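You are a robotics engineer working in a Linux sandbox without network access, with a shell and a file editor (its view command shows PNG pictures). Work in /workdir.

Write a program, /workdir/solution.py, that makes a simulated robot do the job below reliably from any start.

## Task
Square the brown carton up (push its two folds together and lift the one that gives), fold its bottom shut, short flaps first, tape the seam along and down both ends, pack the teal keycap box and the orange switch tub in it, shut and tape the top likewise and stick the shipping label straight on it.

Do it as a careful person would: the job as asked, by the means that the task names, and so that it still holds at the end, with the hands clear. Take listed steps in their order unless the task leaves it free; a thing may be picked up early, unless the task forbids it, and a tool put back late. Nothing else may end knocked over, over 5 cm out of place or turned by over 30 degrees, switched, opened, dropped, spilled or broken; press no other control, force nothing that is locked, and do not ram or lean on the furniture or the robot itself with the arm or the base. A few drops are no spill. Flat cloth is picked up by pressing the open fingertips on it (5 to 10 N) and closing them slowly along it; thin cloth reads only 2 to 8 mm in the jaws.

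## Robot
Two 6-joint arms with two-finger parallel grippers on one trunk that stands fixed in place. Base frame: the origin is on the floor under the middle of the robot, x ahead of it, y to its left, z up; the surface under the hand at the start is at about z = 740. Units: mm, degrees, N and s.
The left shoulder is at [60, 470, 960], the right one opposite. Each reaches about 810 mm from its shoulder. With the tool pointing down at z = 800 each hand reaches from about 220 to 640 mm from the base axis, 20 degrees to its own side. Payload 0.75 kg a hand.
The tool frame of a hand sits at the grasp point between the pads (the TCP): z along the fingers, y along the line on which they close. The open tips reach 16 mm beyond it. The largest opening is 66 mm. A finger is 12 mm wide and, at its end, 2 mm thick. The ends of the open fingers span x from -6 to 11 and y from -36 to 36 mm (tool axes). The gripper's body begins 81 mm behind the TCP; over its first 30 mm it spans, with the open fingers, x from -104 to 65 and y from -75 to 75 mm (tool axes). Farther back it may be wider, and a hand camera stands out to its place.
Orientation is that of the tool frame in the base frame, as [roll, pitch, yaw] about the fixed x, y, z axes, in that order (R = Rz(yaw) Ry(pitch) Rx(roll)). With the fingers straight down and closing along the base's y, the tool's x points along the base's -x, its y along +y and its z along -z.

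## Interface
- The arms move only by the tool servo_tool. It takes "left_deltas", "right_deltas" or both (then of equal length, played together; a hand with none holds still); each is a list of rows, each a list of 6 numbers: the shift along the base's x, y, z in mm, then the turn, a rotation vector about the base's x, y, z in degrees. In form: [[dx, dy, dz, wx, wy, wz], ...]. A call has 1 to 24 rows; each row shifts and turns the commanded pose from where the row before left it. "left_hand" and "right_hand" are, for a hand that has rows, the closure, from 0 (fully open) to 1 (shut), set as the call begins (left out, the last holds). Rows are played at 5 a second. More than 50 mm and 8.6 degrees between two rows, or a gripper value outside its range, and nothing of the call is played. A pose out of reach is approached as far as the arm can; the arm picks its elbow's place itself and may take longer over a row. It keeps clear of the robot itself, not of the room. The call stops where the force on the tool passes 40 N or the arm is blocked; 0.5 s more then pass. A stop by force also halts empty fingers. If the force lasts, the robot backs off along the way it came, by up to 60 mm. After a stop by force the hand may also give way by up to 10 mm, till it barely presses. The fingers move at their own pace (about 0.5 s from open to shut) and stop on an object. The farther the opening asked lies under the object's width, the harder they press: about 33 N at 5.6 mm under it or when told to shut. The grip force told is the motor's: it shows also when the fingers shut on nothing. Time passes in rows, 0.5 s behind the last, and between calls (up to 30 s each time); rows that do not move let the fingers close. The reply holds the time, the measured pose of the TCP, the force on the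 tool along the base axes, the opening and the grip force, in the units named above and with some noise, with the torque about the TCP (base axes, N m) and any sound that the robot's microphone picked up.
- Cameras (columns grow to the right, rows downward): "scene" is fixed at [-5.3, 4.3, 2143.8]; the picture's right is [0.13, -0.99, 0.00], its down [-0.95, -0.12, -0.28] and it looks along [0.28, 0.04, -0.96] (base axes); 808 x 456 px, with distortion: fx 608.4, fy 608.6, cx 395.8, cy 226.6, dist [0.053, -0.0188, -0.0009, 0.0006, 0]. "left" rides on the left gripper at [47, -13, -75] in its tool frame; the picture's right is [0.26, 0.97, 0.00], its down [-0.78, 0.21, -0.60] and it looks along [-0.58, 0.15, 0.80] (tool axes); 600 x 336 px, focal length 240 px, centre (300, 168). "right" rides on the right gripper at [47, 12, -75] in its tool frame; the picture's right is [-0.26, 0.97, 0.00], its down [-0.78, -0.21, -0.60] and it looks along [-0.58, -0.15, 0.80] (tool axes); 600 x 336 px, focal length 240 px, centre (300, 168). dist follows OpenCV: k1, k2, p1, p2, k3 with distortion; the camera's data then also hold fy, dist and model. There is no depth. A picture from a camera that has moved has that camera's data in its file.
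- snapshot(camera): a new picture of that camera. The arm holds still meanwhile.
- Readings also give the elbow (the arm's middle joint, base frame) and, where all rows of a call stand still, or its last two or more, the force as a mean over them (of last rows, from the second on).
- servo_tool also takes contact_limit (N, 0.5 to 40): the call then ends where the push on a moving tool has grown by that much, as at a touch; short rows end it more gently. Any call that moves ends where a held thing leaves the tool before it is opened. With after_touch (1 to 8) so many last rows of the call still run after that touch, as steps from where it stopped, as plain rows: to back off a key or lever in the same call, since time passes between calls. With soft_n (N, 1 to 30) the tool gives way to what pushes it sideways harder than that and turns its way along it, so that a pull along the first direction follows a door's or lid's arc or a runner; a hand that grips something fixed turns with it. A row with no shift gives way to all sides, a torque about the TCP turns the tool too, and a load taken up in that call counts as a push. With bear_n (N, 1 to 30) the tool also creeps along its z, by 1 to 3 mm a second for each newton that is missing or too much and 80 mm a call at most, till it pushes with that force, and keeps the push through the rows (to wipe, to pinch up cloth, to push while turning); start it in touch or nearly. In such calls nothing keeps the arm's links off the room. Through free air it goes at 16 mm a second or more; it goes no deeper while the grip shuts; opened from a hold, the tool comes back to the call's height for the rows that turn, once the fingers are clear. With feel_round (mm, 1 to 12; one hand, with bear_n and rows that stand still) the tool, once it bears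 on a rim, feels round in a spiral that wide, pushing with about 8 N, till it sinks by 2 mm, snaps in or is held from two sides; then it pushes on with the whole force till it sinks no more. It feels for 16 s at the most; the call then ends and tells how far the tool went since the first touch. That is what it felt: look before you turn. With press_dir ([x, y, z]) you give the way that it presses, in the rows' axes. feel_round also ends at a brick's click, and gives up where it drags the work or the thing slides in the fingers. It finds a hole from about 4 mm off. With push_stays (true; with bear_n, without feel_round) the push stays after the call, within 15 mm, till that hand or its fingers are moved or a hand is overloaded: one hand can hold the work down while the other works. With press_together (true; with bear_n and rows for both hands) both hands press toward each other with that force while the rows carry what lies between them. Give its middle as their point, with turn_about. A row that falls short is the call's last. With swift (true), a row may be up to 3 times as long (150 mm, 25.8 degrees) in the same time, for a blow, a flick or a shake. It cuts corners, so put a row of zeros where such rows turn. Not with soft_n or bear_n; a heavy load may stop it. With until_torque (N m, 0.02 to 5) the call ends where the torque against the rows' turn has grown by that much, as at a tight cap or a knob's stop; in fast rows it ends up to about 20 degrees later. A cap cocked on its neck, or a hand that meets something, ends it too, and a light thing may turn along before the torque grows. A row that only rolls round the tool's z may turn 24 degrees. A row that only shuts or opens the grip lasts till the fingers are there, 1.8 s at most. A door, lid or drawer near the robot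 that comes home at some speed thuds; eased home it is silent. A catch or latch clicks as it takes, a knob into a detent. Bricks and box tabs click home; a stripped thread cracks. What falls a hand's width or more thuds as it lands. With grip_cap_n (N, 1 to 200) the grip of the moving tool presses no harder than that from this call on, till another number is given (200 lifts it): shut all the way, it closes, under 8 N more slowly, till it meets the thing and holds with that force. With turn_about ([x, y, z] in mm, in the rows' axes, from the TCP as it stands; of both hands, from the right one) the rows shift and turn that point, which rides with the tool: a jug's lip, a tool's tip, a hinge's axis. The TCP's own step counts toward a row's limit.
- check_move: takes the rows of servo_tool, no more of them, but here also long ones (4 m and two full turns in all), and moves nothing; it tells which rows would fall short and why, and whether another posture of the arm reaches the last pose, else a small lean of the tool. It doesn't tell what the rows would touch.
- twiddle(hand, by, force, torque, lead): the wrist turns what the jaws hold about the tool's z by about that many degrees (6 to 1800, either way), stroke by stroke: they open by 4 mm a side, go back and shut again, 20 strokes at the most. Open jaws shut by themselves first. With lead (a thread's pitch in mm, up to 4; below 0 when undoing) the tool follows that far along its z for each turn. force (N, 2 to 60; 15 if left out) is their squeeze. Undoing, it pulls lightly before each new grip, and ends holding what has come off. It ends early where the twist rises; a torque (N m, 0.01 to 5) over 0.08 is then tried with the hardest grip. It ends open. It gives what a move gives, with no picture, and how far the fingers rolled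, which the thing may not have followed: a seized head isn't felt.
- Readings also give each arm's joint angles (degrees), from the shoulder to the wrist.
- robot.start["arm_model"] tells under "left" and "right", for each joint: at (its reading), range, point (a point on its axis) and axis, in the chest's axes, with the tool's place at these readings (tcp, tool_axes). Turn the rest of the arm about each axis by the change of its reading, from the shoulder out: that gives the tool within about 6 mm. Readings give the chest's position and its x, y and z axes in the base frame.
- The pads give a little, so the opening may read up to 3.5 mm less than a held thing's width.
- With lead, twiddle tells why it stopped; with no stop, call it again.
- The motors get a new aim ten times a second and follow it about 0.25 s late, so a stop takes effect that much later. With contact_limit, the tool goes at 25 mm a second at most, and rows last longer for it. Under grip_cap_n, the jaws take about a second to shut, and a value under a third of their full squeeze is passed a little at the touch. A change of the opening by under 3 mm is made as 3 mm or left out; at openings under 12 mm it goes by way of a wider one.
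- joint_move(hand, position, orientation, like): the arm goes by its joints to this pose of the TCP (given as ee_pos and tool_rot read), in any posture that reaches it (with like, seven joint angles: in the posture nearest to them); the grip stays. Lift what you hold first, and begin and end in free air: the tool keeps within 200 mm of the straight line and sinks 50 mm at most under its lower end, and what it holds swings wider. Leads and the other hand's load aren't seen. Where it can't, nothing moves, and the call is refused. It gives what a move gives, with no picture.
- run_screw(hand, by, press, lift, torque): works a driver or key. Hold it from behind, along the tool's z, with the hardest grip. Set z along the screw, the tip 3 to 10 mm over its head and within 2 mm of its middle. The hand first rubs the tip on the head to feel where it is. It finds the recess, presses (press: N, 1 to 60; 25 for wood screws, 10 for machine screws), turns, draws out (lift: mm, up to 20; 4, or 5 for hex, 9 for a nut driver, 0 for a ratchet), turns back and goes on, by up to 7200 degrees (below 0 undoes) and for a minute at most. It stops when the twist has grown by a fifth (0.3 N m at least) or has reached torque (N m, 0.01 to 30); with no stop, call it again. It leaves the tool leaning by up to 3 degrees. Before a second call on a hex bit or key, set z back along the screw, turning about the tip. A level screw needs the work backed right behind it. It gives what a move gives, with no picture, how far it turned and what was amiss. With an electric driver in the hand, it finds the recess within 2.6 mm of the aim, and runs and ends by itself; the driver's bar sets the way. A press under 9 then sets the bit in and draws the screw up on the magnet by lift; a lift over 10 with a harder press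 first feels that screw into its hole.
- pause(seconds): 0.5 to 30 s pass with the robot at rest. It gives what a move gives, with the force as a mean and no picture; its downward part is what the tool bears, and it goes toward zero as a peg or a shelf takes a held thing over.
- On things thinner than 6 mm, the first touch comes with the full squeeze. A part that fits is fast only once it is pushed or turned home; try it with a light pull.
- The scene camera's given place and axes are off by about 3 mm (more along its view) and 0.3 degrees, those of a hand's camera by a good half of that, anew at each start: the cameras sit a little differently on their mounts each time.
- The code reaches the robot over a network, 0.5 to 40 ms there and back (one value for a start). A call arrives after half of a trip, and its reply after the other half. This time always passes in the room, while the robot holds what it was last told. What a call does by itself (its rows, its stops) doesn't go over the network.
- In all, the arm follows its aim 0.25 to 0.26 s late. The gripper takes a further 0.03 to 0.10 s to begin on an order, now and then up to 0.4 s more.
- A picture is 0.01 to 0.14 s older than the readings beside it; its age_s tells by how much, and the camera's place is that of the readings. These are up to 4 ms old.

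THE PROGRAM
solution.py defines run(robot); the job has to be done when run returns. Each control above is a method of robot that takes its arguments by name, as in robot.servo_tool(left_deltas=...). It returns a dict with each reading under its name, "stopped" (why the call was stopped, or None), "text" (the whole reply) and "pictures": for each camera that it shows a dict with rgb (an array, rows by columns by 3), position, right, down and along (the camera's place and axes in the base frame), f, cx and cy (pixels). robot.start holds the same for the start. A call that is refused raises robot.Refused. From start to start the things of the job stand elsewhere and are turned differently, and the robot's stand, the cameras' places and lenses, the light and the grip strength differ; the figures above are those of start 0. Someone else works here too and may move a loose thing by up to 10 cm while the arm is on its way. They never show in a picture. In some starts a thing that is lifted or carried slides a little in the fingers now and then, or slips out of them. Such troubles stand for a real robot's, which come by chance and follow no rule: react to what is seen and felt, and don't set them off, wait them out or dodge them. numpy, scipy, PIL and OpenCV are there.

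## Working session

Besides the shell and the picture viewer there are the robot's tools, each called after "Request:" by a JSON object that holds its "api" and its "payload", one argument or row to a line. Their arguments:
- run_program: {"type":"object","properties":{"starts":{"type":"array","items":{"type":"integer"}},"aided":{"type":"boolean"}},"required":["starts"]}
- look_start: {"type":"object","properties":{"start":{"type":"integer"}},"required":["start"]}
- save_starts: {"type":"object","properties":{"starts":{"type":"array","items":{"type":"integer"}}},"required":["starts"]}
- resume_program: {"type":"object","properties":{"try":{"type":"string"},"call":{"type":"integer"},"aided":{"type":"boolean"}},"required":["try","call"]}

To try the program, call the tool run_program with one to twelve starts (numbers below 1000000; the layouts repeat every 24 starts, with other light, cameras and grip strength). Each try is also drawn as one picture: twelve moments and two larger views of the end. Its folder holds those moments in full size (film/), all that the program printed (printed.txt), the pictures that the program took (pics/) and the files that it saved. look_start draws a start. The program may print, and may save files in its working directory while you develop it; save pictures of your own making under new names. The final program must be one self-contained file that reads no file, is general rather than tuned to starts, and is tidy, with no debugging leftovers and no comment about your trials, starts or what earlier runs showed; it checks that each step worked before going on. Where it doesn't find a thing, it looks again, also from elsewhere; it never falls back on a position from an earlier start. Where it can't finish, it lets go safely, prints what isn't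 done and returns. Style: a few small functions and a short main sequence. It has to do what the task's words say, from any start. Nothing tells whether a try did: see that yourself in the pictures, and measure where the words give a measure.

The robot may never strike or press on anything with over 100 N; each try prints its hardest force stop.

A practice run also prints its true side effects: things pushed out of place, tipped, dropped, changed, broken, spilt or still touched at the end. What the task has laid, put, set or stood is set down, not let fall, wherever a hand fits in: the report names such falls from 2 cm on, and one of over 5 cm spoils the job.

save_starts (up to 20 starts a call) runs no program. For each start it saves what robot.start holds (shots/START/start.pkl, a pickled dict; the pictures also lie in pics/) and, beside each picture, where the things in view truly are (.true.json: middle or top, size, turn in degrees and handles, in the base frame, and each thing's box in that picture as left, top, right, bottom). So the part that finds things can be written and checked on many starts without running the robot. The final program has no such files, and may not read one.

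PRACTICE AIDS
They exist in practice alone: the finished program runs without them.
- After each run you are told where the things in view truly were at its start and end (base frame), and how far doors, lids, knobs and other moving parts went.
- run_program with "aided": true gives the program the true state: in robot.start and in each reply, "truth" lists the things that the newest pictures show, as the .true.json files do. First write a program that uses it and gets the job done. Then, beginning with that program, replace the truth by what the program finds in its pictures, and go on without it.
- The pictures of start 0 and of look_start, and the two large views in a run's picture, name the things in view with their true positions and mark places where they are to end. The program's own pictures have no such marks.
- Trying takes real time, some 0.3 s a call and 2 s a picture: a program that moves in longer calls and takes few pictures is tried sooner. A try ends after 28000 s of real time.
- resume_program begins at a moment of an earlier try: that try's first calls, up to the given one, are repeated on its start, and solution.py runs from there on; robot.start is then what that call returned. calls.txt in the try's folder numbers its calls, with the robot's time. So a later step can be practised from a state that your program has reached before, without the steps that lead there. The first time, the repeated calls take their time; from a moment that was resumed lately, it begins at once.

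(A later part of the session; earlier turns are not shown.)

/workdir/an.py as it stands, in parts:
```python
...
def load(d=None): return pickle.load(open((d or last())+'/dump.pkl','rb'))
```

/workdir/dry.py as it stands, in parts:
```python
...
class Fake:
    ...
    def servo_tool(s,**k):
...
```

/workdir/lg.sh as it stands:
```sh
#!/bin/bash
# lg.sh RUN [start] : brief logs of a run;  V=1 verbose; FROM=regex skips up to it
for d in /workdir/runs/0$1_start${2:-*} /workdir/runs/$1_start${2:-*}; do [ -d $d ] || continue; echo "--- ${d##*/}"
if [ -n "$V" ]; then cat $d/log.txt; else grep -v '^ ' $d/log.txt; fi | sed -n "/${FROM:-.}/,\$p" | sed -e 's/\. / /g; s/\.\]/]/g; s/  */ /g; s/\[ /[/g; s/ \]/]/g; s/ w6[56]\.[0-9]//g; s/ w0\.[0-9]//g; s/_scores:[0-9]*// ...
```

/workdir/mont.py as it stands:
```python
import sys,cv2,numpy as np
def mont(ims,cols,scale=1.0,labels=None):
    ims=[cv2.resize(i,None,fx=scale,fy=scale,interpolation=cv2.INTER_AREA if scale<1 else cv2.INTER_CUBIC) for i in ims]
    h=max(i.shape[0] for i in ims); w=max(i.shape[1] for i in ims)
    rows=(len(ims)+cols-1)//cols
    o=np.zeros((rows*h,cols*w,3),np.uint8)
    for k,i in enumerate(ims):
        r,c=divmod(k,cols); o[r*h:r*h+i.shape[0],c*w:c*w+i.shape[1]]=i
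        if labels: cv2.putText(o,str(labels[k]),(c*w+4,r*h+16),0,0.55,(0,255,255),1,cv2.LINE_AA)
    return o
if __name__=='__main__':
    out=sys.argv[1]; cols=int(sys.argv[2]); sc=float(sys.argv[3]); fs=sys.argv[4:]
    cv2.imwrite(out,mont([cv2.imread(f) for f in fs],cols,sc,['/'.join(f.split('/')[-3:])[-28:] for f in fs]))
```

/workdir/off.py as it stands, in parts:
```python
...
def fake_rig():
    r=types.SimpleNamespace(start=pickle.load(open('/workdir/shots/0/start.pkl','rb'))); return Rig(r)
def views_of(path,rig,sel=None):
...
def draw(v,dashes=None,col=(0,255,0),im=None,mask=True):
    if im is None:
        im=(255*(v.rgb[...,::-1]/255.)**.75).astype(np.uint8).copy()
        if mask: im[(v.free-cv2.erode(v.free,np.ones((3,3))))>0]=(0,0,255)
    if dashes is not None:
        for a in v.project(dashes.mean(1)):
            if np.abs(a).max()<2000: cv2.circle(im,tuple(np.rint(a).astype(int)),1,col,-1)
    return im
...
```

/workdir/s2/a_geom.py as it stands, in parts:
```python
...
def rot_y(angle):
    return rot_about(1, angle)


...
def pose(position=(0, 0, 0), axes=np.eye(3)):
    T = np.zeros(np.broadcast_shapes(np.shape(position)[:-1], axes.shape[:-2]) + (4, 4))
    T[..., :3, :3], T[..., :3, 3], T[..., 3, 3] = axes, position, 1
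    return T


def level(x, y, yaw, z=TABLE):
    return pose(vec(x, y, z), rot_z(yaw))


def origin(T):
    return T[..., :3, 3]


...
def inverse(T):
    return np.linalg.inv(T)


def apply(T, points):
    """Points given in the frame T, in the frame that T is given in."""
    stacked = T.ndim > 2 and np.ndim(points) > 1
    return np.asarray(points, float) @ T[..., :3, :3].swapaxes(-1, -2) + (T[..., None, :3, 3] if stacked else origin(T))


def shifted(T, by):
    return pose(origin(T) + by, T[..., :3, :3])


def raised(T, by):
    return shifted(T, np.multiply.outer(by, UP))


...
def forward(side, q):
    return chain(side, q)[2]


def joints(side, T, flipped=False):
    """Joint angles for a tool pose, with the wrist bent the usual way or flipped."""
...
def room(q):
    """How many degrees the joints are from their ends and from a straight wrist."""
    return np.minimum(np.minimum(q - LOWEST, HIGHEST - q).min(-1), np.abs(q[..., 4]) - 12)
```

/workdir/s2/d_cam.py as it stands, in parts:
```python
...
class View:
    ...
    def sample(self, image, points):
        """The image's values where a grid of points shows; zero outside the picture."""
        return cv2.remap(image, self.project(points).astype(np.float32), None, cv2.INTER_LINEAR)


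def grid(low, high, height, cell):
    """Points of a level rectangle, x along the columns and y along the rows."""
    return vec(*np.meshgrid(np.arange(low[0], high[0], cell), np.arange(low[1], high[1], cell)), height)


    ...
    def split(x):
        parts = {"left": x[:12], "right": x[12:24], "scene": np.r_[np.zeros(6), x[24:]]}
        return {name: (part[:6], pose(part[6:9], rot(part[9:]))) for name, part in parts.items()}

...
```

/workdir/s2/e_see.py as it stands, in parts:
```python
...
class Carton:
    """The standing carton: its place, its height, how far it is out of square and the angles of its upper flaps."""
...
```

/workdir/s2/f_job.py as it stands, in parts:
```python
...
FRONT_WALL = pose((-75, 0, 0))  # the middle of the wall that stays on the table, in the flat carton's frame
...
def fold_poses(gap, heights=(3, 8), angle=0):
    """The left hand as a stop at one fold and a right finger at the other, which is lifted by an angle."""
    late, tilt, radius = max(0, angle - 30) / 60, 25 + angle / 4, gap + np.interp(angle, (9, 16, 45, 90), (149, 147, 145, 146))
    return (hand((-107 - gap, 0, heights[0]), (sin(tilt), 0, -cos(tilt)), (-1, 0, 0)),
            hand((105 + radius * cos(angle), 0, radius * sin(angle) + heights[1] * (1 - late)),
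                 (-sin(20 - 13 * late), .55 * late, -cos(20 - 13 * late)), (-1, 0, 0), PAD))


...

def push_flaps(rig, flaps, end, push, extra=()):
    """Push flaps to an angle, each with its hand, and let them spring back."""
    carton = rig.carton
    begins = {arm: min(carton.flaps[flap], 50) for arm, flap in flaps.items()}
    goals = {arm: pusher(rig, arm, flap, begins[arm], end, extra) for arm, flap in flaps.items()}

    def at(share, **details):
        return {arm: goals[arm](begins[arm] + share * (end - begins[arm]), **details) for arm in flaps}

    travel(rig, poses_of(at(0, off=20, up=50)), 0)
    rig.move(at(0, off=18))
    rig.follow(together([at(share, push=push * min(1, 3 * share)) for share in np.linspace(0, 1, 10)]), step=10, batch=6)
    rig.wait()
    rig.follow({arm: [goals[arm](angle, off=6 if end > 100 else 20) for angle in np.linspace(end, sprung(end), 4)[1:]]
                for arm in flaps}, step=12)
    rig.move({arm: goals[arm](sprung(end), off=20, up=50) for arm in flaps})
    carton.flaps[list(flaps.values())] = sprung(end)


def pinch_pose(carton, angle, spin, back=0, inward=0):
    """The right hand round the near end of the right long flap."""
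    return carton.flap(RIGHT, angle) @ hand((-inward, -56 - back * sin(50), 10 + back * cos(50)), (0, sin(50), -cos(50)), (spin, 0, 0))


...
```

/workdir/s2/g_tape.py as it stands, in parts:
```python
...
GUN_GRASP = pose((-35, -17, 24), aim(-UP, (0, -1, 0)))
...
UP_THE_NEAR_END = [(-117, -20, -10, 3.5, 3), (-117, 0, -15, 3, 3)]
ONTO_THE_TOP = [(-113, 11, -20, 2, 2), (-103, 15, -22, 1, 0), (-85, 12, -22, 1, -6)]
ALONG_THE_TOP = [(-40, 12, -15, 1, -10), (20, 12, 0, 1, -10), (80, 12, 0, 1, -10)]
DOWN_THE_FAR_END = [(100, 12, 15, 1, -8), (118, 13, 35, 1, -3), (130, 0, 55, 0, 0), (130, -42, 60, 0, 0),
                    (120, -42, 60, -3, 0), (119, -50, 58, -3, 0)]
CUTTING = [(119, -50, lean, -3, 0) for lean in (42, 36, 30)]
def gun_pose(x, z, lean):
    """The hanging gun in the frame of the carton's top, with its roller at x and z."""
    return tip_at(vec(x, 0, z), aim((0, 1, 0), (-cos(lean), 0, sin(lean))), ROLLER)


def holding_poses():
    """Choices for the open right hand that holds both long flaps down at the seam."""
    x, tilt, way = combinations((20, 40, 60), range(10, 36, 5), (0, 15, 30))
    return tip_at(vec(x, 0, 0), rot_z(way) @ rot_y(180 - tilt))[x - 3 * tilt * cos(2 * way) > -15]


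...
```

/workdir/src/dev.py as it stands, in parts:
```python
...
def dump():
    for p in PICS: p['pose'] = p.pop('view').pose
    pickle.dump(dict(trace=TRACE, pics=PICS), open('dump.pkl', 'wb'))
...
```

View /workdir/v/a.png

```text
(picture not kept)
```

```bash
cd /workdir; for s in 1 0 6; do V=1 W=175 ./lg.sh 69 $s | sed -n '/== square_up/,/^carton/p' | grep "push_flaps" | sed 's/push_flaps/pf/; s/ [lr]w=[0-9]*//g' | sed -n '3,8p'; echo; done
```

```text
 #178 pf:1403 l[387 252 978] e[-1 -1 1] F[0 0 2] r[345 -2 977] e[0 0 2] F[0 1 2] bw=100 lbf=29
 #179 pf:1404 l[380 225 956] e[-1 -5 78] F[0 4 9] r[361 40 971] e[-3 -15 93] F[-6 -14 -1] bw=103 fbf=-9 lbf=43 rbf=16
 #180 pf:1404 l[385 215 935] e[4 -15 57] F[2 3 17] r[366 76 943] e[3 21 66] F[-7 -10 4] bbf=-4 bw=95 fbf=-9 lbf=70 rbf=58
 #181 pf:1404 l[377 218 891] e[-4 -12 12] F[0 -3 5] r[361 76 901] e[-2 20 23] F[3 10 4] bw=92 lbf=126 rbf=115
 #182 pf:1404 l[380 220 887] e[-1 -9 9] F[0 -7 16] r[361 69 898] e[-2 14 21] F[6 18 6] bw=92 lbf=131 rbf=121
 #183 pf:1405 bw=92 lbf=131 rbf=121

 #183 pf:1403 l[418 254 976] e[0 2 0] F[1 0 4] r[335 0 978] e[1 -3 3] F[0 1 3] bw=97 lbf=26
 #184 pf:1404 l[407 223 957] e[-1 -4 79] F[1 2 7] r[355 42 972] e[-2 -16 94] F[-6 -12 0] bw=99 fbf=-4 lbf=39 rbf=14
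 #185 pf:1404 l[406 210 933] e[-2 -17 56] F[2 1 14] r[367 74 943] e[9 15 66] F[-4 -10 4] bw=94 fbf=-6 lbf=71 rbf=53
 #186 pf:1404 l[404 215 892] e[-4 -11 15] F[0 -3 7] r[362 74 901] e[5 15 24] F[4 8 3] bw=92 lbf=124 rbf=109
 #187 pf:1404 l[406 215 892] e[-1 -12 15] F[-3 -6 18] r[360 65 895] e[2 7 18] F[7 15 4] bw=92 lbf=124 rbf=122
 #188 pf:1405 bw=92 lbf=124 rbf=122

 #188 pf:1403 l[384 254 974] e[1 1 -2] F[1 0 2] r[336 3 977] e[-2 1 2] F[0 0 3] bw=99 lbf=32
 #189 pf:1404 l[377 228 954] e[0 -5 75] F[1 4 10] r[351 45 971] e[-4 -15 94] F[-7 -15 0] bw=101 fbf=-8 lbf=44 rbf=17
 #190 pf:1404 l[381 216 933] e[4 -17 55] F[3 2 18] r[355 81 944] e[0 21 66] F[-6 -11 5] bbf=-3 bw=94 fbf=-8 lbf=72 rbf=60
 #191 pf:1404 l[376 223 891] e[-1 -10 12] F[0 -2 8] r[352 79 896] e[-3 20 19] F[4 11 1] bw=92 lbf=130 rbf=120
 #192 pf:1404 l[379 223 890] e[2 -10 12] F[-1 -6 20] r[352 72 899] e[-3 13 21] F[8 17 6] bw=92 lbf=130 rbf=121
 #193 pf:1405 bw=92 lbf=130 rbf=121
```

```bash
cd /workdir; cat > t1.py <<'E'
from off import *
rig=fake_rig(); arm=rig.left
S=np.array([gun_pose(*at[:3]) for at in [(-140,20,-6),(-130,-42,-6)]+UP_THE_NEAR_END+ONTO_THE_TOP+ALONG_THE_TOP+DOWN_THE_FAR_END+CUTTING+[(150,-50,35),(160,90,10)]])
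for x,y in ((350,10),(350,50),(390,10),(390,50),(420,10)):
  for yaw in (20,27,34,41,48):
    o=''
    for top in (170,98):
        F=level(x,y,yaw,740+top); o+=' | '
        for s in (-10,0,10,20,30):
            q=joints(1,F@S@GUN_GRASP@pose(axes=rot_y(s)),True); o+='%4d'%room(q).min()
        c=Carton(F,top)
        o+=' p%3d h%3d'%(max(room(joints(-1,np.array([pinch_pose(c,a,sp) for a in (-10,42)]))).min() for sp in (1,-1)), room(joints(-1,np.stack([F@raised(holding_poses(),u) for u in (0,60)],1))).min(1).max())
    print(x,y,yaw,o)
E
python3 t1.py; for s in 0 1; do V=1 W=120 ./lg.sh 69 $s | grep -A3 "run_tape" | grep roller | sed 's/ roller//' | tr '\n' ';' | cut -c1-1500; echo; done
```

```text
350 10 20  |   27  20   6  -3   4 p 19 h 37 |   18  18  15   5   0 p 19 h 32
350 10 27  |   27  19   3  -6   7 p 10 h 36 |   23  24  15   0  -4 p 13 h 32
350 10 34  |   23  13   2  -6   6 p  0 h 36 |   28  22  13   0  -4 p  7 h 31
350 10 41  |   20   7   2  -5   7 p -7 h 36 |   31  19   6   0  -4 p  4 h 31
350 10 48  |   20   4  -7  -9   0 p -5 h 35 |   27  17   1  -4  -4 p  4 h 30
350 50 20  |   30  21   7  -5   2 p 21 h 32 |   20  20  18   6  -2 p 20 h 25
350 50 27  |   32  21   5  -2   7 p 12 h 32 |   25  25  18   3  -2 p 13 h 25
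350 50 34  |   27  18   3  -9  -1 p  3 h 31 |   29  26  17   0  -7 p  6 h 26
350 50 41  |   23  11   3  -9   0 p -5 h 30 |   32  22  11   0  -7 p  1 h 26
350 50 48  |   21   6  -1  -4   7 p -8 h 32 |   29  19   5   0   0 p  0 h 25
390 10 20  |   21  18   3  -9  -4 p 14 h 33 |   13  11   7  -2  -8 p 15 h 27
390 10 27  |   27  18   4  -1   7 p  5 h 34 |   18  18  15   1   0 p  9 h 27
390 10 34  |   23  15   0  -8  -4 p -3 h 34 |   23  22  13  -3  -4 p  4 h 27
390 10 41  |   20   8   0  -8  -2 p-10 h 33 |   28  18   8  -2  -4 p  0 h 27
390 10 48  |   19   3  -3  -4   6 p -2 h 33 |   26  16   2   0   0 p  3 h 26
390 50 20  |   24  19   3  -9  -4 p 17 h 30 |   15  13  10   1  -8 p 16 h 23
390 50 27  |   30  21   7  -1   5 p  8 h 30 |   20  20  18   5   1 p  9 h 22
390 50 34  |   27  19   2  -7   5 p  0 h 29 |   25  25  16   0  -5 p  2 h 22
390 50 41  |   23  13   2  -8   3 p -8 h 28 |   29  22  13   0  -5 p -1 h 23
390 50 48  |   21   7   1  -4   7 p -4 h 27 |   31  19   6   1  -3 p -1 h 22
420 10 20  |   15  11   1 -10  -4 p 11 h 31 |    7   4  -4  -9  -8 p 12 h 26
420 10 27  |   23  17   4  -3  -4 p  2 h 30 |   14  13  10   2  -8 p  6 h 26
420 10 34  |   23  16   0  -5   3 p -6 h 30 |   20  20  12  -3  -2 p  1 h 25
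420 10 41  |   19   9   0  -6   0 p -7 h 31 |   24  18   9  -4  -2 p  0 h 24
420 10 48  |   18   3   0  -3   8 p  0 h 29 |   25  15   2  -1   0 p  2 h 24
 (-140, 20, -6) [-139 -1 17] -6; (-130, -42, -6) [-133 1 -44] -6; (-118, -42, -6) [-119 -0 -44] -7; (-117, -20, -10) [-113 -1 -15] -11; (-117, 0, -15) [-107 -4 12] -17; (-113, 11, -20) [-98 -1 17] -21; (-103, 15, -22) [-96 -2 19] -22; (-85, 12, -22) [-86 -1 12] -22; (-40, 12, -15) [-38 0 11] -14; (20, 12, 0) [24 4 11] 0; (80, 12, 0) [85 4 11] 0; (100, 12, 15) [113 8 5] 14; (118, 13, 35) [131 5 6] 33; (130, 0, 55) [133 2 -1] 55; (130, -42, 60) [133 3 -42] 60; (120, -42, 60) [120 2 -44] 61; (119, -50, 58) [120 1 -47] 59; (119, -50, 42) [119 2 -49] 43; (119, -50, 36) [121 2 -49] 37; (119, -50, 30) [122 3 -50] 31; (150, -50, 35) [155 4 -50] 35; (160, 90, 10) [166 3 91] 10;

 (-140, 20, -6) [-141 2 22] -6; (-130, -42, -6) [-130 1 -41] -6; (-118, -42, -6) [-118 -0 -43] -7; (-117, -20, -10) [-114 -4 -14] -11; (-117, 0, -15) [-102 -7 12] -17; (-113, 11, -20) [-101 -4 19] -21; (-103, 15, -22) [-99 -6 20] -22; (-85, 12, -22) [-91 -2 11] -21; (-40, 12, -15) [-39 -2 11] -14; (20, 12, 0) [22 3 11] 0; (80, 12, 0) [81 1 11] 1; (100, 12, 15) [104 3 11] 14; (118, 13, 35) [127 6 8] 34; (130, 0, 55) [131 4 -0] 55; (130, -42, 60) [137 -3 -20] 62; (120, -42, 60) [132 1 -20] 62; (119, -50, 58) [126 3 -39] 59; (119, -50, 42) [126 4 -47] 43; (119, -50, 36) [127 5 -46] 37; (119, -50, 30) [128 5 -46] 31; (150, -50, 35) [151 4 -50] 35; (160, 90, 10) [162 4 89] 10; (-140, 20, -6) [-139 0 21] -6; (-130, -42, -6) [-130 0 -40] -6; (-118, -42, -6) [-117 1 -44] -7; (-117, -20, -10) [-115 0 -17] -11; (-117, 0, -15) [-105 -2 8] -17; (-113, 11, -20) [-103 0 15] -21; (-103, 15, -22) [-100 -1 16] -22; (-85, 12, -22) [-86 3 9] -21; (-40, 12, -15) [-42 3 8] -14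; (20, 12, 0) [20 5 8] 0; (80, 12, 0) [80 5 8] 1; (100, 12, 15) [103 3 8] 14; (118, 13, 35) [124 3 8] 34; (130, 0, 55) [130 -2 1] 55; (130, -42, 60) [130 -1 -41] 60; (120, -42, 60) [121 0 -42] 61; (119, -50, 58) [121 -1 -44] 59; (119, -50, 42) [120 -0 -48] 43; (119, -50, 36) [121 1 -47] 37; (119, -50, 30) [123 1 -47] 31; (150, -50, 35) [151 0 -50] 35; (160, 90, 10) [160 2 86] 10;
```

```bash
cd /workdir; cat > t2.py <<'E'
from off import *
rig=fake_rig(); out=[]
def true_gun(p):
    t={t['name']:t for t in p['truth']}['blue tape gun']; c,h=apply(p['gauge'],[t['centre'],t['handles'][0]]); T=forward(1,p['q']['left'])
    G=lambda p: shifted(GUN_GRASP,(p[1],0,p[2]))@pose((0,0,0),rot_y(p[0]))
    r=least_squares(lambda p: np.r_[(apply(T@inverse(G(p)),[(0,0,29),(-93,-17,29)])-[c,h]).ravel(),p[1]*.1,p[2]*.1],[0,0,0]); return T@inverse(G(r.x)),r.x,t
if __name__=='__main__':
  for d in ('runs/069_start1',):
    P=pickle.load(open(d+'/dump.pkl','rb'))['pics']; idx=[i for i,p in enumerate(P) if p['where'].startswith('measure_gun')]
    for i,v in zip(idx,views_of(d,rig,idx)):
        if v.name=='scene': continue
        G,x,t=true_gun(P[i]); print(i,x,apply(inverse(G),origin(v.pose)),{k:t[k] for k in t if k!='box'})
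        pts=apply(G,grid((-170,-90),(170,80),1.0,.5).reshape(-1,3)).reshape(340,680,3)
        im=v.sample(v.rgb,pts)[...,::-1].copy()
        for X in range(-150,170,50): cv2.line(im,((X+170)*2,0),((X+170)*2,340),(0,255,0) if X else (0,0,255),1)
        for Y in (-50,0,50): cv2.line(im,(0,(Y+90)*2),(680,(Y+90)*2),(0,255,0) if Y else (0,0,255),1)
        out+=[im,cv2.resize(draw(v,mask=False),(680,340))]
  cv2.imwrite('v/a.png',mont(out,2,1,['']*8))
E
python3 t2.py
```

```text
52 [ 9.5 -1.4 -0.3] [ -23.9 -119.7 -193.9] {'name': 'blue tape gun', 'centre': [161.0, -57.0, 1108.0], 'size': [307.0, 125.0, 58.0], 'yaw': -33.0, 'tilt': 100, 'foot_top_z': [946.0, 1269.0], 'handles': [[161.0, -39.0, 1201.0]]}
54 [ 9.1 -1.4 -0.6] [ -56.   142.5 -164.2] {'name': 'blue tape gun', 'centre': [160.0, -57.0, 1110.0], 'size': [307.0, 125.0, 58.0], 'yaw': -34.0, 'tilt': 100, 'foot_top_z': [949.0, 1272.0], 'handles': [[160.0, -39.0, 1204.0]]}
99 [1.8 0.1 0.6] [ -99.5 -109.4 -169.5] {'name': 'blue tape gun', 'centre': [158.0, -29.0, 1034.0], 'size': [307.0, 125.0, 58.0], 'yaw': 6.0, 'tilt': 92, 'foot_top_z': [874.0, 1194.0], 'handles': [[164.0, -24.0, 1129.0]]}
101 [ 2.  -0.2  1.2] [-122.3  109.5 -154.5] {'name': 'blue tape gun', 'centre': [159.0, -29.0, 1034.0], 'size': [307.0, 125.0, 58.0], 'yaw': 6.0, 'tilt': 92, 'foot_top_z': [874.0, 1195.0], 'handles': [[164.0, -24.0, 1129.0]]}
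```

View /workdir/v/a.png

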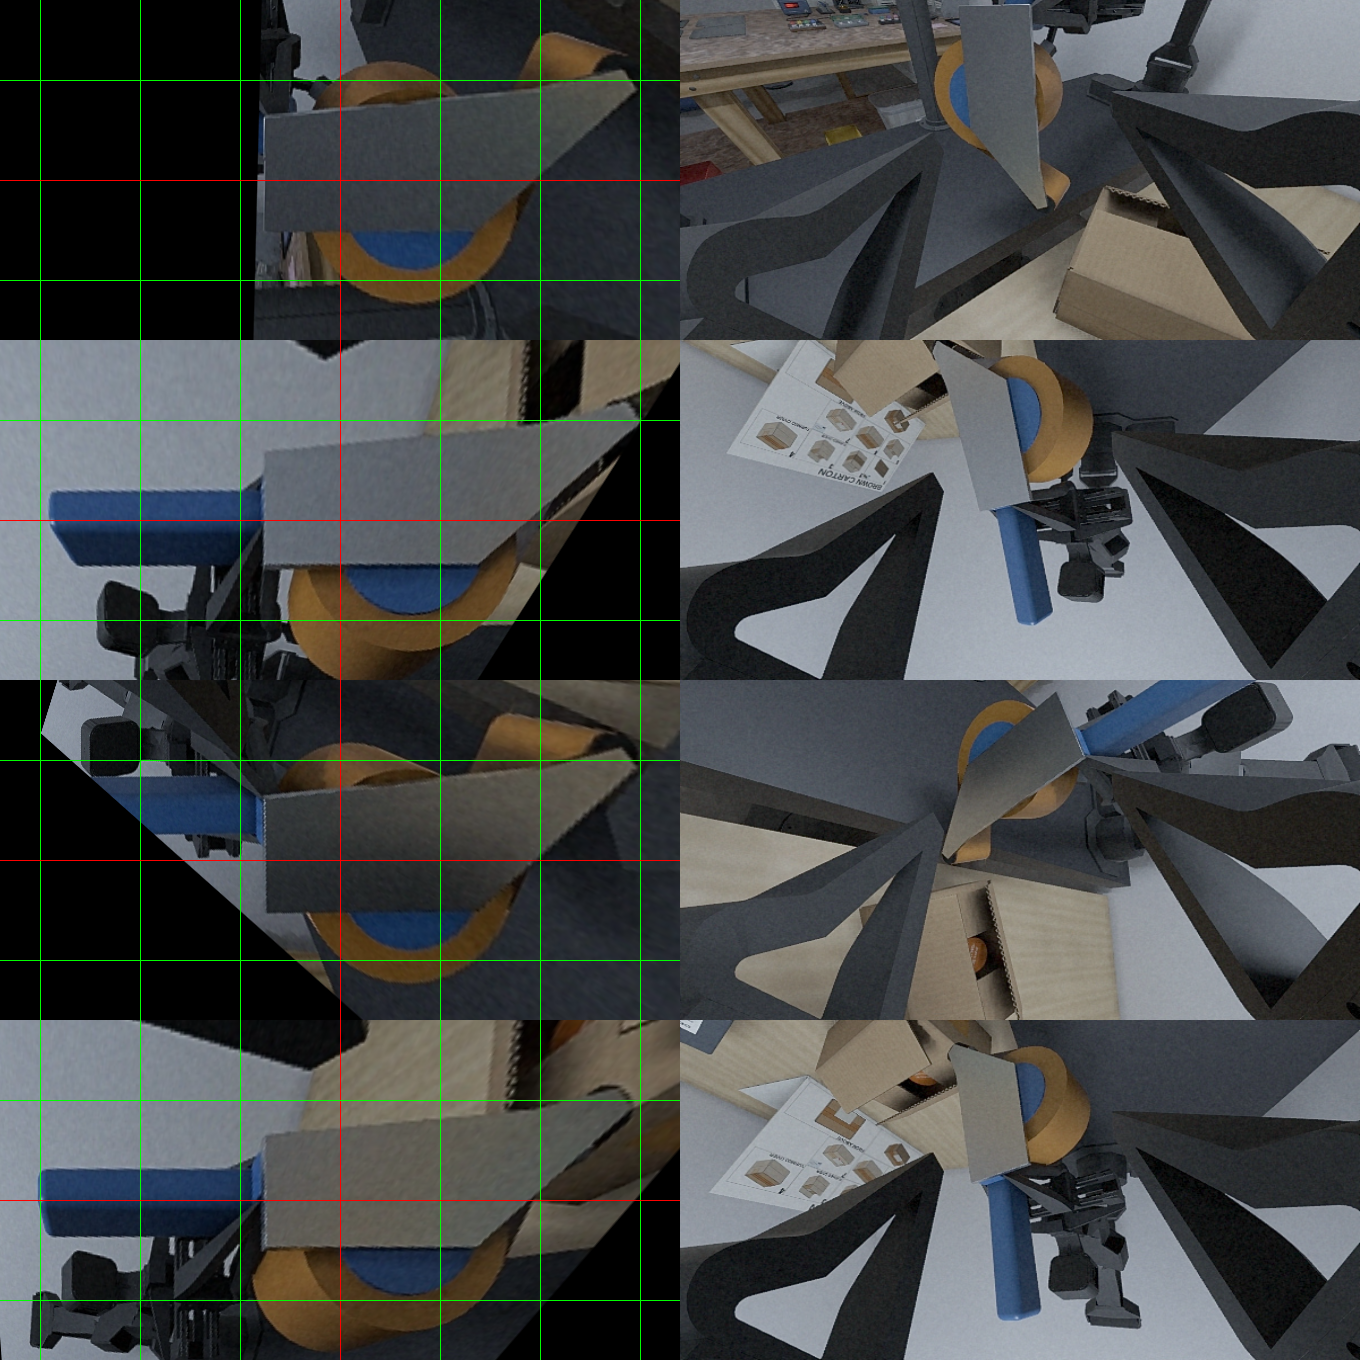

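```bash
cd /workdir; V=1 W=170 ./lg.sh 69 5 | sed -n '/^gain/,$p' | head -8;  V=1 W=170 ./lg.sh 69 1 | sed -n '/^gain/,$p' | head -5; grep -A12 "^180 \|^ *180" runs/069_start5/calls.txt | head -3 | cut -c1-300; python3 - <<'E'
from off import *
for site in ((364,84,-99),(374,86,-98),(413,70,-100)):
  W=level(*site)@FRONT_WALL
  for a in (45,60,75,90): T=W@fold_poses(0,angle=a)[1]; print(a,origin(T),joints(-1,T))
E
```

```text
gain 11.3
 #180 push_folds:1314 l[395 278 753] e[-1 3 -2] F[-4 4 2] r[365 85 912] e[8 -2 8] F[-2 -5 7] bw=90 lw=89 rw=89
TROUBLE push_folds a move was stopped: out of reach #180 [('push_folds', 1314)]
 #181 withdraw:1013 l[395 274 758] e[0 -4 5] F[-5 0 10] w17.6 bw=82 lw=97 rw=97
 #182 withdraw:1014 l[409 321 807] e[5 -7 7] F[-1 0 -5] w20.0 bw=86 lw=93 rw=93
 #183 withdraw:1013 r[365 86 912] e[0 1 0] F[0 -1 6] bw=86 lw=93 rw=93
[69.3 64.7 15.1 -26.5 88.9 74.7]
TROUBLE run the right arm does not reach [366 85 912] #183 [('rows_needed', 255), ('leg', 248)]
gain 10.8
 #148 push_folds:1314 l[413 270 751] e[0 0 -2] F[-4 2 3] r[365 83 914] e[0 1 10] F[-4 -13 3] bw=89 lw=90 rw=90
 #149 wedge_open:1324 r[365 85 914] e[1 2 16] F[4 7 17] bw=89 lw=91 rw=91
 #150 wedge_open:1325 l[419 304 819] e[-1 1 -2] F[5 0 -4] bw=89 lw=90 rw=90
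 #151 wedge_open:1326 l[324 325 832] e[-1 -1 -1] F[3 0 -2] bw=89 lw=90 rw=90
180 256.4 s servo_tool
181 257.8 s servo_tool
182 259.5 s servo_tool
45 [346.5 -20.  873.4] [57.8 29.5 86.  -1.  46.1 66.2]
60 [348.6  11.4 892.7] [ 62.8  33.9  74.8 -12.9  54.5  75.9]
75 [352.3  47.6 903.2] [ 66.9  42.3  58.7 -21.3  65.1  80.7]
90 [357.   86.2 904.2] [ 70.2  57.5  31.1 -27.4  79.9  79.7]
45 [358.3 -18.3 873.4] [56.6 30.9 83.6 -0.  47.1 63.4]
60 [359.9  13.1 892.7] [ 61.6  35.1  72.6 -12.   55.   73.2]
75 [362.9  49.4 903.2] [ 65.9  43.5  56.5 -20.7  65.4  78.2]
90 [367.   88.1 904.2] [ 69.2  59.8  26.7 -26.9  81.   77. ]
45 [393.7 -33.7 873.4] [52.3 32.3 81.   0.9 48.2 60.7]
60 [396.3  -2.3 892.7] [ 57.4  36.4  70.3 -11.1  55.5  70.5]
75 [400.6  33.8 903.2] [ 61.8  44.8  54.1 -19.9  65.7  75.7]
90 [406.1  72.3 904.2] [ 65.3  62.9  20.4 -26.3  82.9  73.8]
```

```bash
cd /workdir; python3 - <<'E'
from off import *
for s in (0,1,3,4,5,6):
    d=pickle.load(open(sorted(glob.glob('runs/069_start%d/state_*.pkl'%s),key=lambda f:float(f[:-4].split('_')[-1]))[1],'rb'))
    print(s,[ (a['offsets'],a['trim']) for a in d['arms']])
m=pickle.load(open('shots/0/start.pkl','rb'))['arm_model']['right']; print([(j['range']) for j in (m['joints'] if 'joints' in m else m) if isinstance(j,dict)])
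E
grep -rh "out of reach" runs/0*/log.txt runs/0*/printed.txt | cut -c1-330 | awk 'NR%12==1' | head -6
```

```text
0 [(array([-0.6,  0.1, -0. ,  0.7,  1.7,  0.2]), array([0., 0., 0., 0., 0., 0.])), (array([ 0.1,  0.6, -0.9,  0.7,  1.6,  2.1]), array([-0.3, -0.3, -0.1,  0.7,  0.4, -0.8]))]
1 [(array([0. , 0. , 0. , 0.7, 0.1, 0.2]), array([0., 0., 0., 0., 0., 0.])), (array([ 0.4,  0.1,  0.3, -1.5,  0.3,  1.3]), array([-0. ,  0. , -0.3,  0.5,  0.1, -0.3]))]
3 [(array([-0.3,  0.1,  0.1,  1.3, -1.3, -0.8]), array([0., 0., 0., 0., 0., 0.])), (array([-0.7,  0.2, -0.2,  1.2,  0.1,  4.3]), array([ 0.1, -0.2, -0.1,  0.3,  0.5, -0.4]))]
4 [(array([ 0.4,  0.3, -0.4, -1.2, -1.7, -2.2]), array([0., 0., 0., 0., 0., 0.])), (array([-1.2, -0.1,  0.2,  2.8, -1.4,  4.6]), array([-0.3, -0.4, -0.1,  0.4,  0. , -0.4]))]
5 [(array([ 0. ,  0.1, -0. , -0.7,  0.4, -0.8]), array([0., 0., 0., 0., 0., 0.])), (array([ 0.9,  0.1, -0.1, -1.6, -1. , -4.1]), array([-1. ,  1.2, -0.1,  1.2,  0.1, -1.2]))]
6 [(array([-0.8, -0. , -0.2,  1.2,  2.2,  3. ]), array([0., 0., 0., 0., 0., 0.])), (array([ 0. ,  0.2, -0.1,  0.9, -0.1, -4.3]), array([-0. , -0.1, -0.6,  0.8,  0.6, -0.2]))]
[]
TROUBLE push_folds a move was stopped: out of reach #180 [('push_folds', 1314)]
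```

```bash
cd /workdir; sed -n 88,108p src/b_arm.py; grep -rhi "reach" runs/0[0-6]*/log.txt runs/0[0-6]*/printed.txt 2>/dev/null | grep -v "does not reach" | cut -c1-420 | awk 'NR%5==1' | head -5; sed -n 1,60p s2/d_cam.py; sed -n 155,183p s2/d_cam.py
```

```text
        note(self, reply, {}, {})  # DEV

    def call(self, rows, grips=None, **options):
        for arm, arm_rows in rows.items():
            options[arm.name + "_deltas"] = np.round(arm_rows, 3).tolist()
        for arm, opening in (grips or {}).items():
            options[arm.name + "_hand"] = float(np.clip(1 - opening / 66, 0, 1))
        reply = self.robot.servo_tool(**options)
        stopped = reply["stopped"] or ("out of reach" if "out of reach" in reply["text"] else None)
        for arm in self.arms:
            arm.read(reply)
        for arm, arm_rows in rows.items():
            for row in arm_rows:
                arm.command = stepped(arm.command, row)
        self.heard += reply["text"].partition("heard:")[2].partition("\n")[0]
        note(self, reply, rows, options)  # DEV
        if stopped and 'force on' in stopped: raise Failed(stopped)  # DEV
        for arm in rows if stopped else ():
            arm.command, arm.aim, arm.push = arm.reading, arm.q, np.zeros(3)
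        return stopped

REACH right [ -66.9  -22.3  152.4  120.4   62.2 -169.6] [ 317.9 -685.6 1075.6]


# ---------------------------------------------------------------- pictures

class View:
    """A picture and the pose of the camera that took it."""

    def __init__(self, rig, arm=None):
        self.arm, self.name = arm, arm.name if arm else "scene"
        data = rig.robot.snapshot(camera=self.name)["pictures"][self.name]
        self.given, self.q = camera_pose(data), arm.q if arm else None
        self.rgb = np.ascontiguousarray(data["rgb"])
        self.focal, self.centre = vec(data["f"], data.get("fy", data["f"])), vec(data["cx"], data["cy"])
        self.dist = np.array(data.get("dist", np.zeros(5)), float)
        self.pose = self.place(arm.offsets, arm.mount) if arm else self.place(None, rig.scene_mount)
        self.free, self.cache = self.free_of_arms(rig), {}
        keep(rig, self)  # DEV

    def place(self, offsets, mount):
        """The camera's pose under a calibration of its arm (if it has one) and its mount."""
        if self.arm is None:
            return self.given @ mount
        on_tool = inverse(forward(self.arm.side, self.q)) @ self.given
        return forward(self.arm.side, self.q + offsets) @ on_tool @ mount

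    def free_of_arms(self, rig):
        """A mask of the pixels that no arm hides."""
        corners, parts = vec(*combinations(*[(-1, 1)] * 3)), []
        for arm in rig.arms:
            if arm is self.arm:
                section = [(-9, -2, 18), (13, -2, 18), (13, 6, 18), (-28, -2, -70), (20, -2, -60), (26, 30, -50), (0, 45, -70)]
                parts += [apply(arm.pose, (section + vec(0, arm.opening / 2, 0)) * (1, side, 1)) for side in (1, -1)]
            else:
                parts += [apply(T, corners * half) for T, half in arm_blocks(arm)[:7]]
        mask = np.ones(self.rgb.shape[:2], np.uint8)
        for points in parts:
            points = points[apply(inverse(self.pose), points)[:, 2] > 5]
            if len(points) > 2:
                cv2.fillConvexPoly(mask, cv2.convexHull(self.project(points).astype(np.int32)), 0)
        return mask

    def project(self, points):
        x, y, depth = np.moveaxis(apply(inverse(self.pose), points), -1, 0)
        x, y = x / np.maximum(depth, 1), y / np.maximum(depth, 1)
        if self.dist.any():
            (k1, k2, p1, p2, k3), r = self.dist, np.minimum(x * x + y * y, 2)
            gain = 1 + r * (k1 + r * (k2 + r * k3))
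            x, y = x * gain + 2 * p1 * x * y + p2 * (r + 2 * x * x), y * gain + p1 * (r + 2 * y * y) + 2 * p2 * x * y
        return np.clip(np.stack([x, y], -1) * self.focal + self.centre, -2e4, 2e4)

    def rays(self, pixels):
        """Unit rays through pixels, in the camera's axes."""
        flat = ((np.reshape(pixels, (-1, 2)) - self.centre) / self.focal).reshape(-1, 1, 2)
        flat = cv2.undistortPoints(flat, np.eye(3), self.dist).reshape(-1, 2)
        return unit(np.c_[flat, np.ones(len(flat))])

    def sample(self, image, points):
        """The image's values where a grid of points shows; zero outside the picture."""
        return cv2.remap(image, self.project(points).astype(np.float32), None, cv2.INTER_LINEAR)

    "right": [(7, -22, 146, 60, 45, -129), (20, 38, 68, 36, 87, -111), (66, 5, 97, -23, 67, -53),
              (41, 37, 58, -11, 86, -52), (6, 1, 116, 43, 70, -16), (59, 10, 109, -22, 31, 52),
              (40, 36, 47, 23, 92, 36), (10, 8, 99, 53, 66, 37), (39, 17, 106, 69, 28, 54)]}
PARKED = {"left": vec(5, -25, 118, 0, 80, 0), "right": vec(-25, -25, 125, 0, 75, 0)}


def park(rig, *arms):
    travel(rig, {arm: forward(arm.side, PARKED[arm.name]) for arm in arms or rig.arms}, OPEN)


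def calibrate(rig):
    """Find out how far the joints read wrong, from pictures of the table. Returns the pictures."""
    park(rig)
    views = [View(rig)]
    for arm in rig.arms:
        for q in CALIBRATION_POSTURES[arm.name]:
            rig.move({arm: forward(arm.side, vec(*q))}, by_joints=True, step=40, turn=7)
            rig.wait()
            views.append(View(rig, arm))
        park(rig, arm)
    found, agreeing = adjust(views)
    if agreeing < 0.4:
        raise Failed("the arms could not be calibrated")
    rig.scene_mount = found["scene"][1]
    for arm in rig.arms:
        arm.offsets, arm.mount = found[arm.name]
    for view in views:
        view.pose = view.place(*found[view.name])
    return views
```

```bash
cd /workdir; cat > /tmp/x.py <<'E'
def run(robot):
    a=robot.servo_tool(right_deltas=[[0,0,0,0,0,0]]); print(a['right_ee_pos'])
    r=robot.servo_tool(right_deltas=[[25,0,0,0,0,0]]*8); print(r['stopped'], r['right_ee_pos'], r['right_joint angles'], [l for l in r['text'].split('\n') if 'reach' in l])
    r=robot.servo_tool(right_deltas=[[-25,0,0,0,0,0]]*8); print(r['stopped'], r['right_ee_pos'], [l for l in r['text'].split('\n') if 'reach' in l])
E
cp /tmp/x.py solution.py; grep -rl "out of reach" runs/*/printed.txt runs/*/*.txt 2>/dev/null | head
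```

```text
runs/069_start5/printed.txt
runs/069_start5/log.txt
runs/069_start5/printed.txt
```

Request:
{"api": "resume_program", "payload": {
  "try": "069_start1",
  "call": 0
}}

```text
refused: call: 1 to 717 in that try
```

Request:
{"api": "resume_program", "payload": {
  "try": "069_start1",
  "call": 1
}}

```text
start 1: the program ran to its end; ended at 7 s after 3 calls; force stops 0; side effects: none; picture: runs/070_start1/film.png
truly, at the start (base frame, mm): teal keycap box middle [372.0, -166.0, 756.0], turned 71.0 degrees; brown carton inside top [343.0, 175.0, 818.0], turned -52.0 degrees; orange switch tub middle [308.0, -17.0, 771.0], turned 157.0 degrees; shipping label middle [561.0, -129.0, 815.0], turned -72.0 degrees; brown carton back bottom flap middle [400.0, 30.0, 751.0], turned to 0.0 degrees (shut 90.0, open 0.0); brown carton left bottom flap middle [293.0, 174.0, 748.0], turned to 0.0 degrees (shut 90.0, open 0.0); brown carton front bottom flap middle [308.0, 148.0, 742.0], turned to 0.0 degrees (shut 90.0, open 0.0); brown carton left wall middle [356.0, 223.0, 748.0], turned to 2.0 degrees (shut 90.0, open 0.0); brown carton back wall middle [466.0, 82.0, 751.0], turned to 178.0 degrees (shut 90.0, open 0.0); brown carton left top flap middle [419.0, 273.0, 748.0], turned to 0.0 degrees (shut 90.0, open 0.0); label feeder middle [592.0, -118.0, 777.0], turned -72.0 degrees; brown carton front top flap middle [440.0, 251.0, 742.0], turned to 0.0 degrees (shut 90.0, open 0.0); brown carton back top flap middle [533.0, 133.0, 751.0], turned to -0.1 degrees (shut 90.0, open 0.0)
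truly, at the end (base frame, mm): teal keycap box middle [372.0, -166.0, 756.0], turned 71.0 degrees; brown carton inside top [343.0, 175.0, 818.0], turned -52.0 degrees; orange switch tub middle [308.0, -17.0, 771.0], turned 157.0 degrees; shipping label middle [561.0, -129.0, 815.0], turned -72.0 degrees; blue tape gun middle [416.0, 515.0, 769.0], turned 5.0 degrees; brown carton back bottom flap middle [400.0, 30.0, 751.0], turned to 0.0 degrees (shut 90.0, open 0.0); brown carton front bottom flap middle [308.0, 148.0, 742.0], turned to 0.0 degrees (shut 90.0, open 0.0); brown carton left bottom flap middle [293.0, 174.0, 748.0], turned to 0.0 degrees (shut 90.0, open 0.0); brown carton left top flap middle [419.0, 273.0, 748.0], turned to 0.0 degrees (shut 90.0, open 0.0); brown carton left wall middle [356.0, 223.0, 748.0], turned to 2.0 degrees (shut 90.0, open 0.0); brown carton back wall middle [466.0, 82.0, 751.0], turned to 178.0 degrees (shut 90.0, open 0.0); brown carton front top flap middle [440.0, 251.0, 742.0], turned to 0.0 degrees (shut 90.0, open 0.0); label feeder middle [592.0, -118.0, 777.0], turned -72.0 degrees; brown carton back top flap middle [533.0, 133.0, 751.0], turned to -0.1 degrees (shut 90.0, open 0.0)
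truly, parts that move: brown carton back bottom flap turns from 90 (shut) to 0 (open) degrees: 0 at the start, 0 to 0 on the way, 0 at the end; brown carton left bottom flap turns from 90 (shut) to 0 (open) degrees: 0 at the start, 0 to 0 on the way, 0 at the end; brown carton front bottom flap turns from 90 (shut) to 0 (open) degrees: 0 at the start, 0 to 0 on the way, 0 at the end; brown carton left wall turns from 90 (shut) to 0 (open) degrees: 2 at the start, 2 to 2 on the way, 2 at the end; brown carton back wall turns from 90 (shut) to 0 (open) degrees: 178 at the start, 178 to 178 on the way, 178 at the end; brown carton left top flap turns from 90 (shut) to 0 (open) degrees: 0 at the start, 0 to 0 on the way, 0 at the end; brown carton front top flap turns from 90 (shut) to 0 (open) degrees: 0 at the start, 0 to 0 on the way, 0 at the end; brown carton back top flap turns from 90 (shut) to 0 (open) degrees: -0.1 at the start, -0.1 to -0.1 on the way, -0.1 at the end
[346.6, -64.2, 1005.4]
None [428.4, -63.6, 1005.8] [47.8, 53.2, 0.0, 14.6, -0.1, 113.7, 47.5] ['right hand out of reach, approached as far as the arm can: row 4 (row 4: the arm is stretched; short by 17.0 mm and 0.0 degrees)']
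None [233.0, -64.0, 1004.3] []
```

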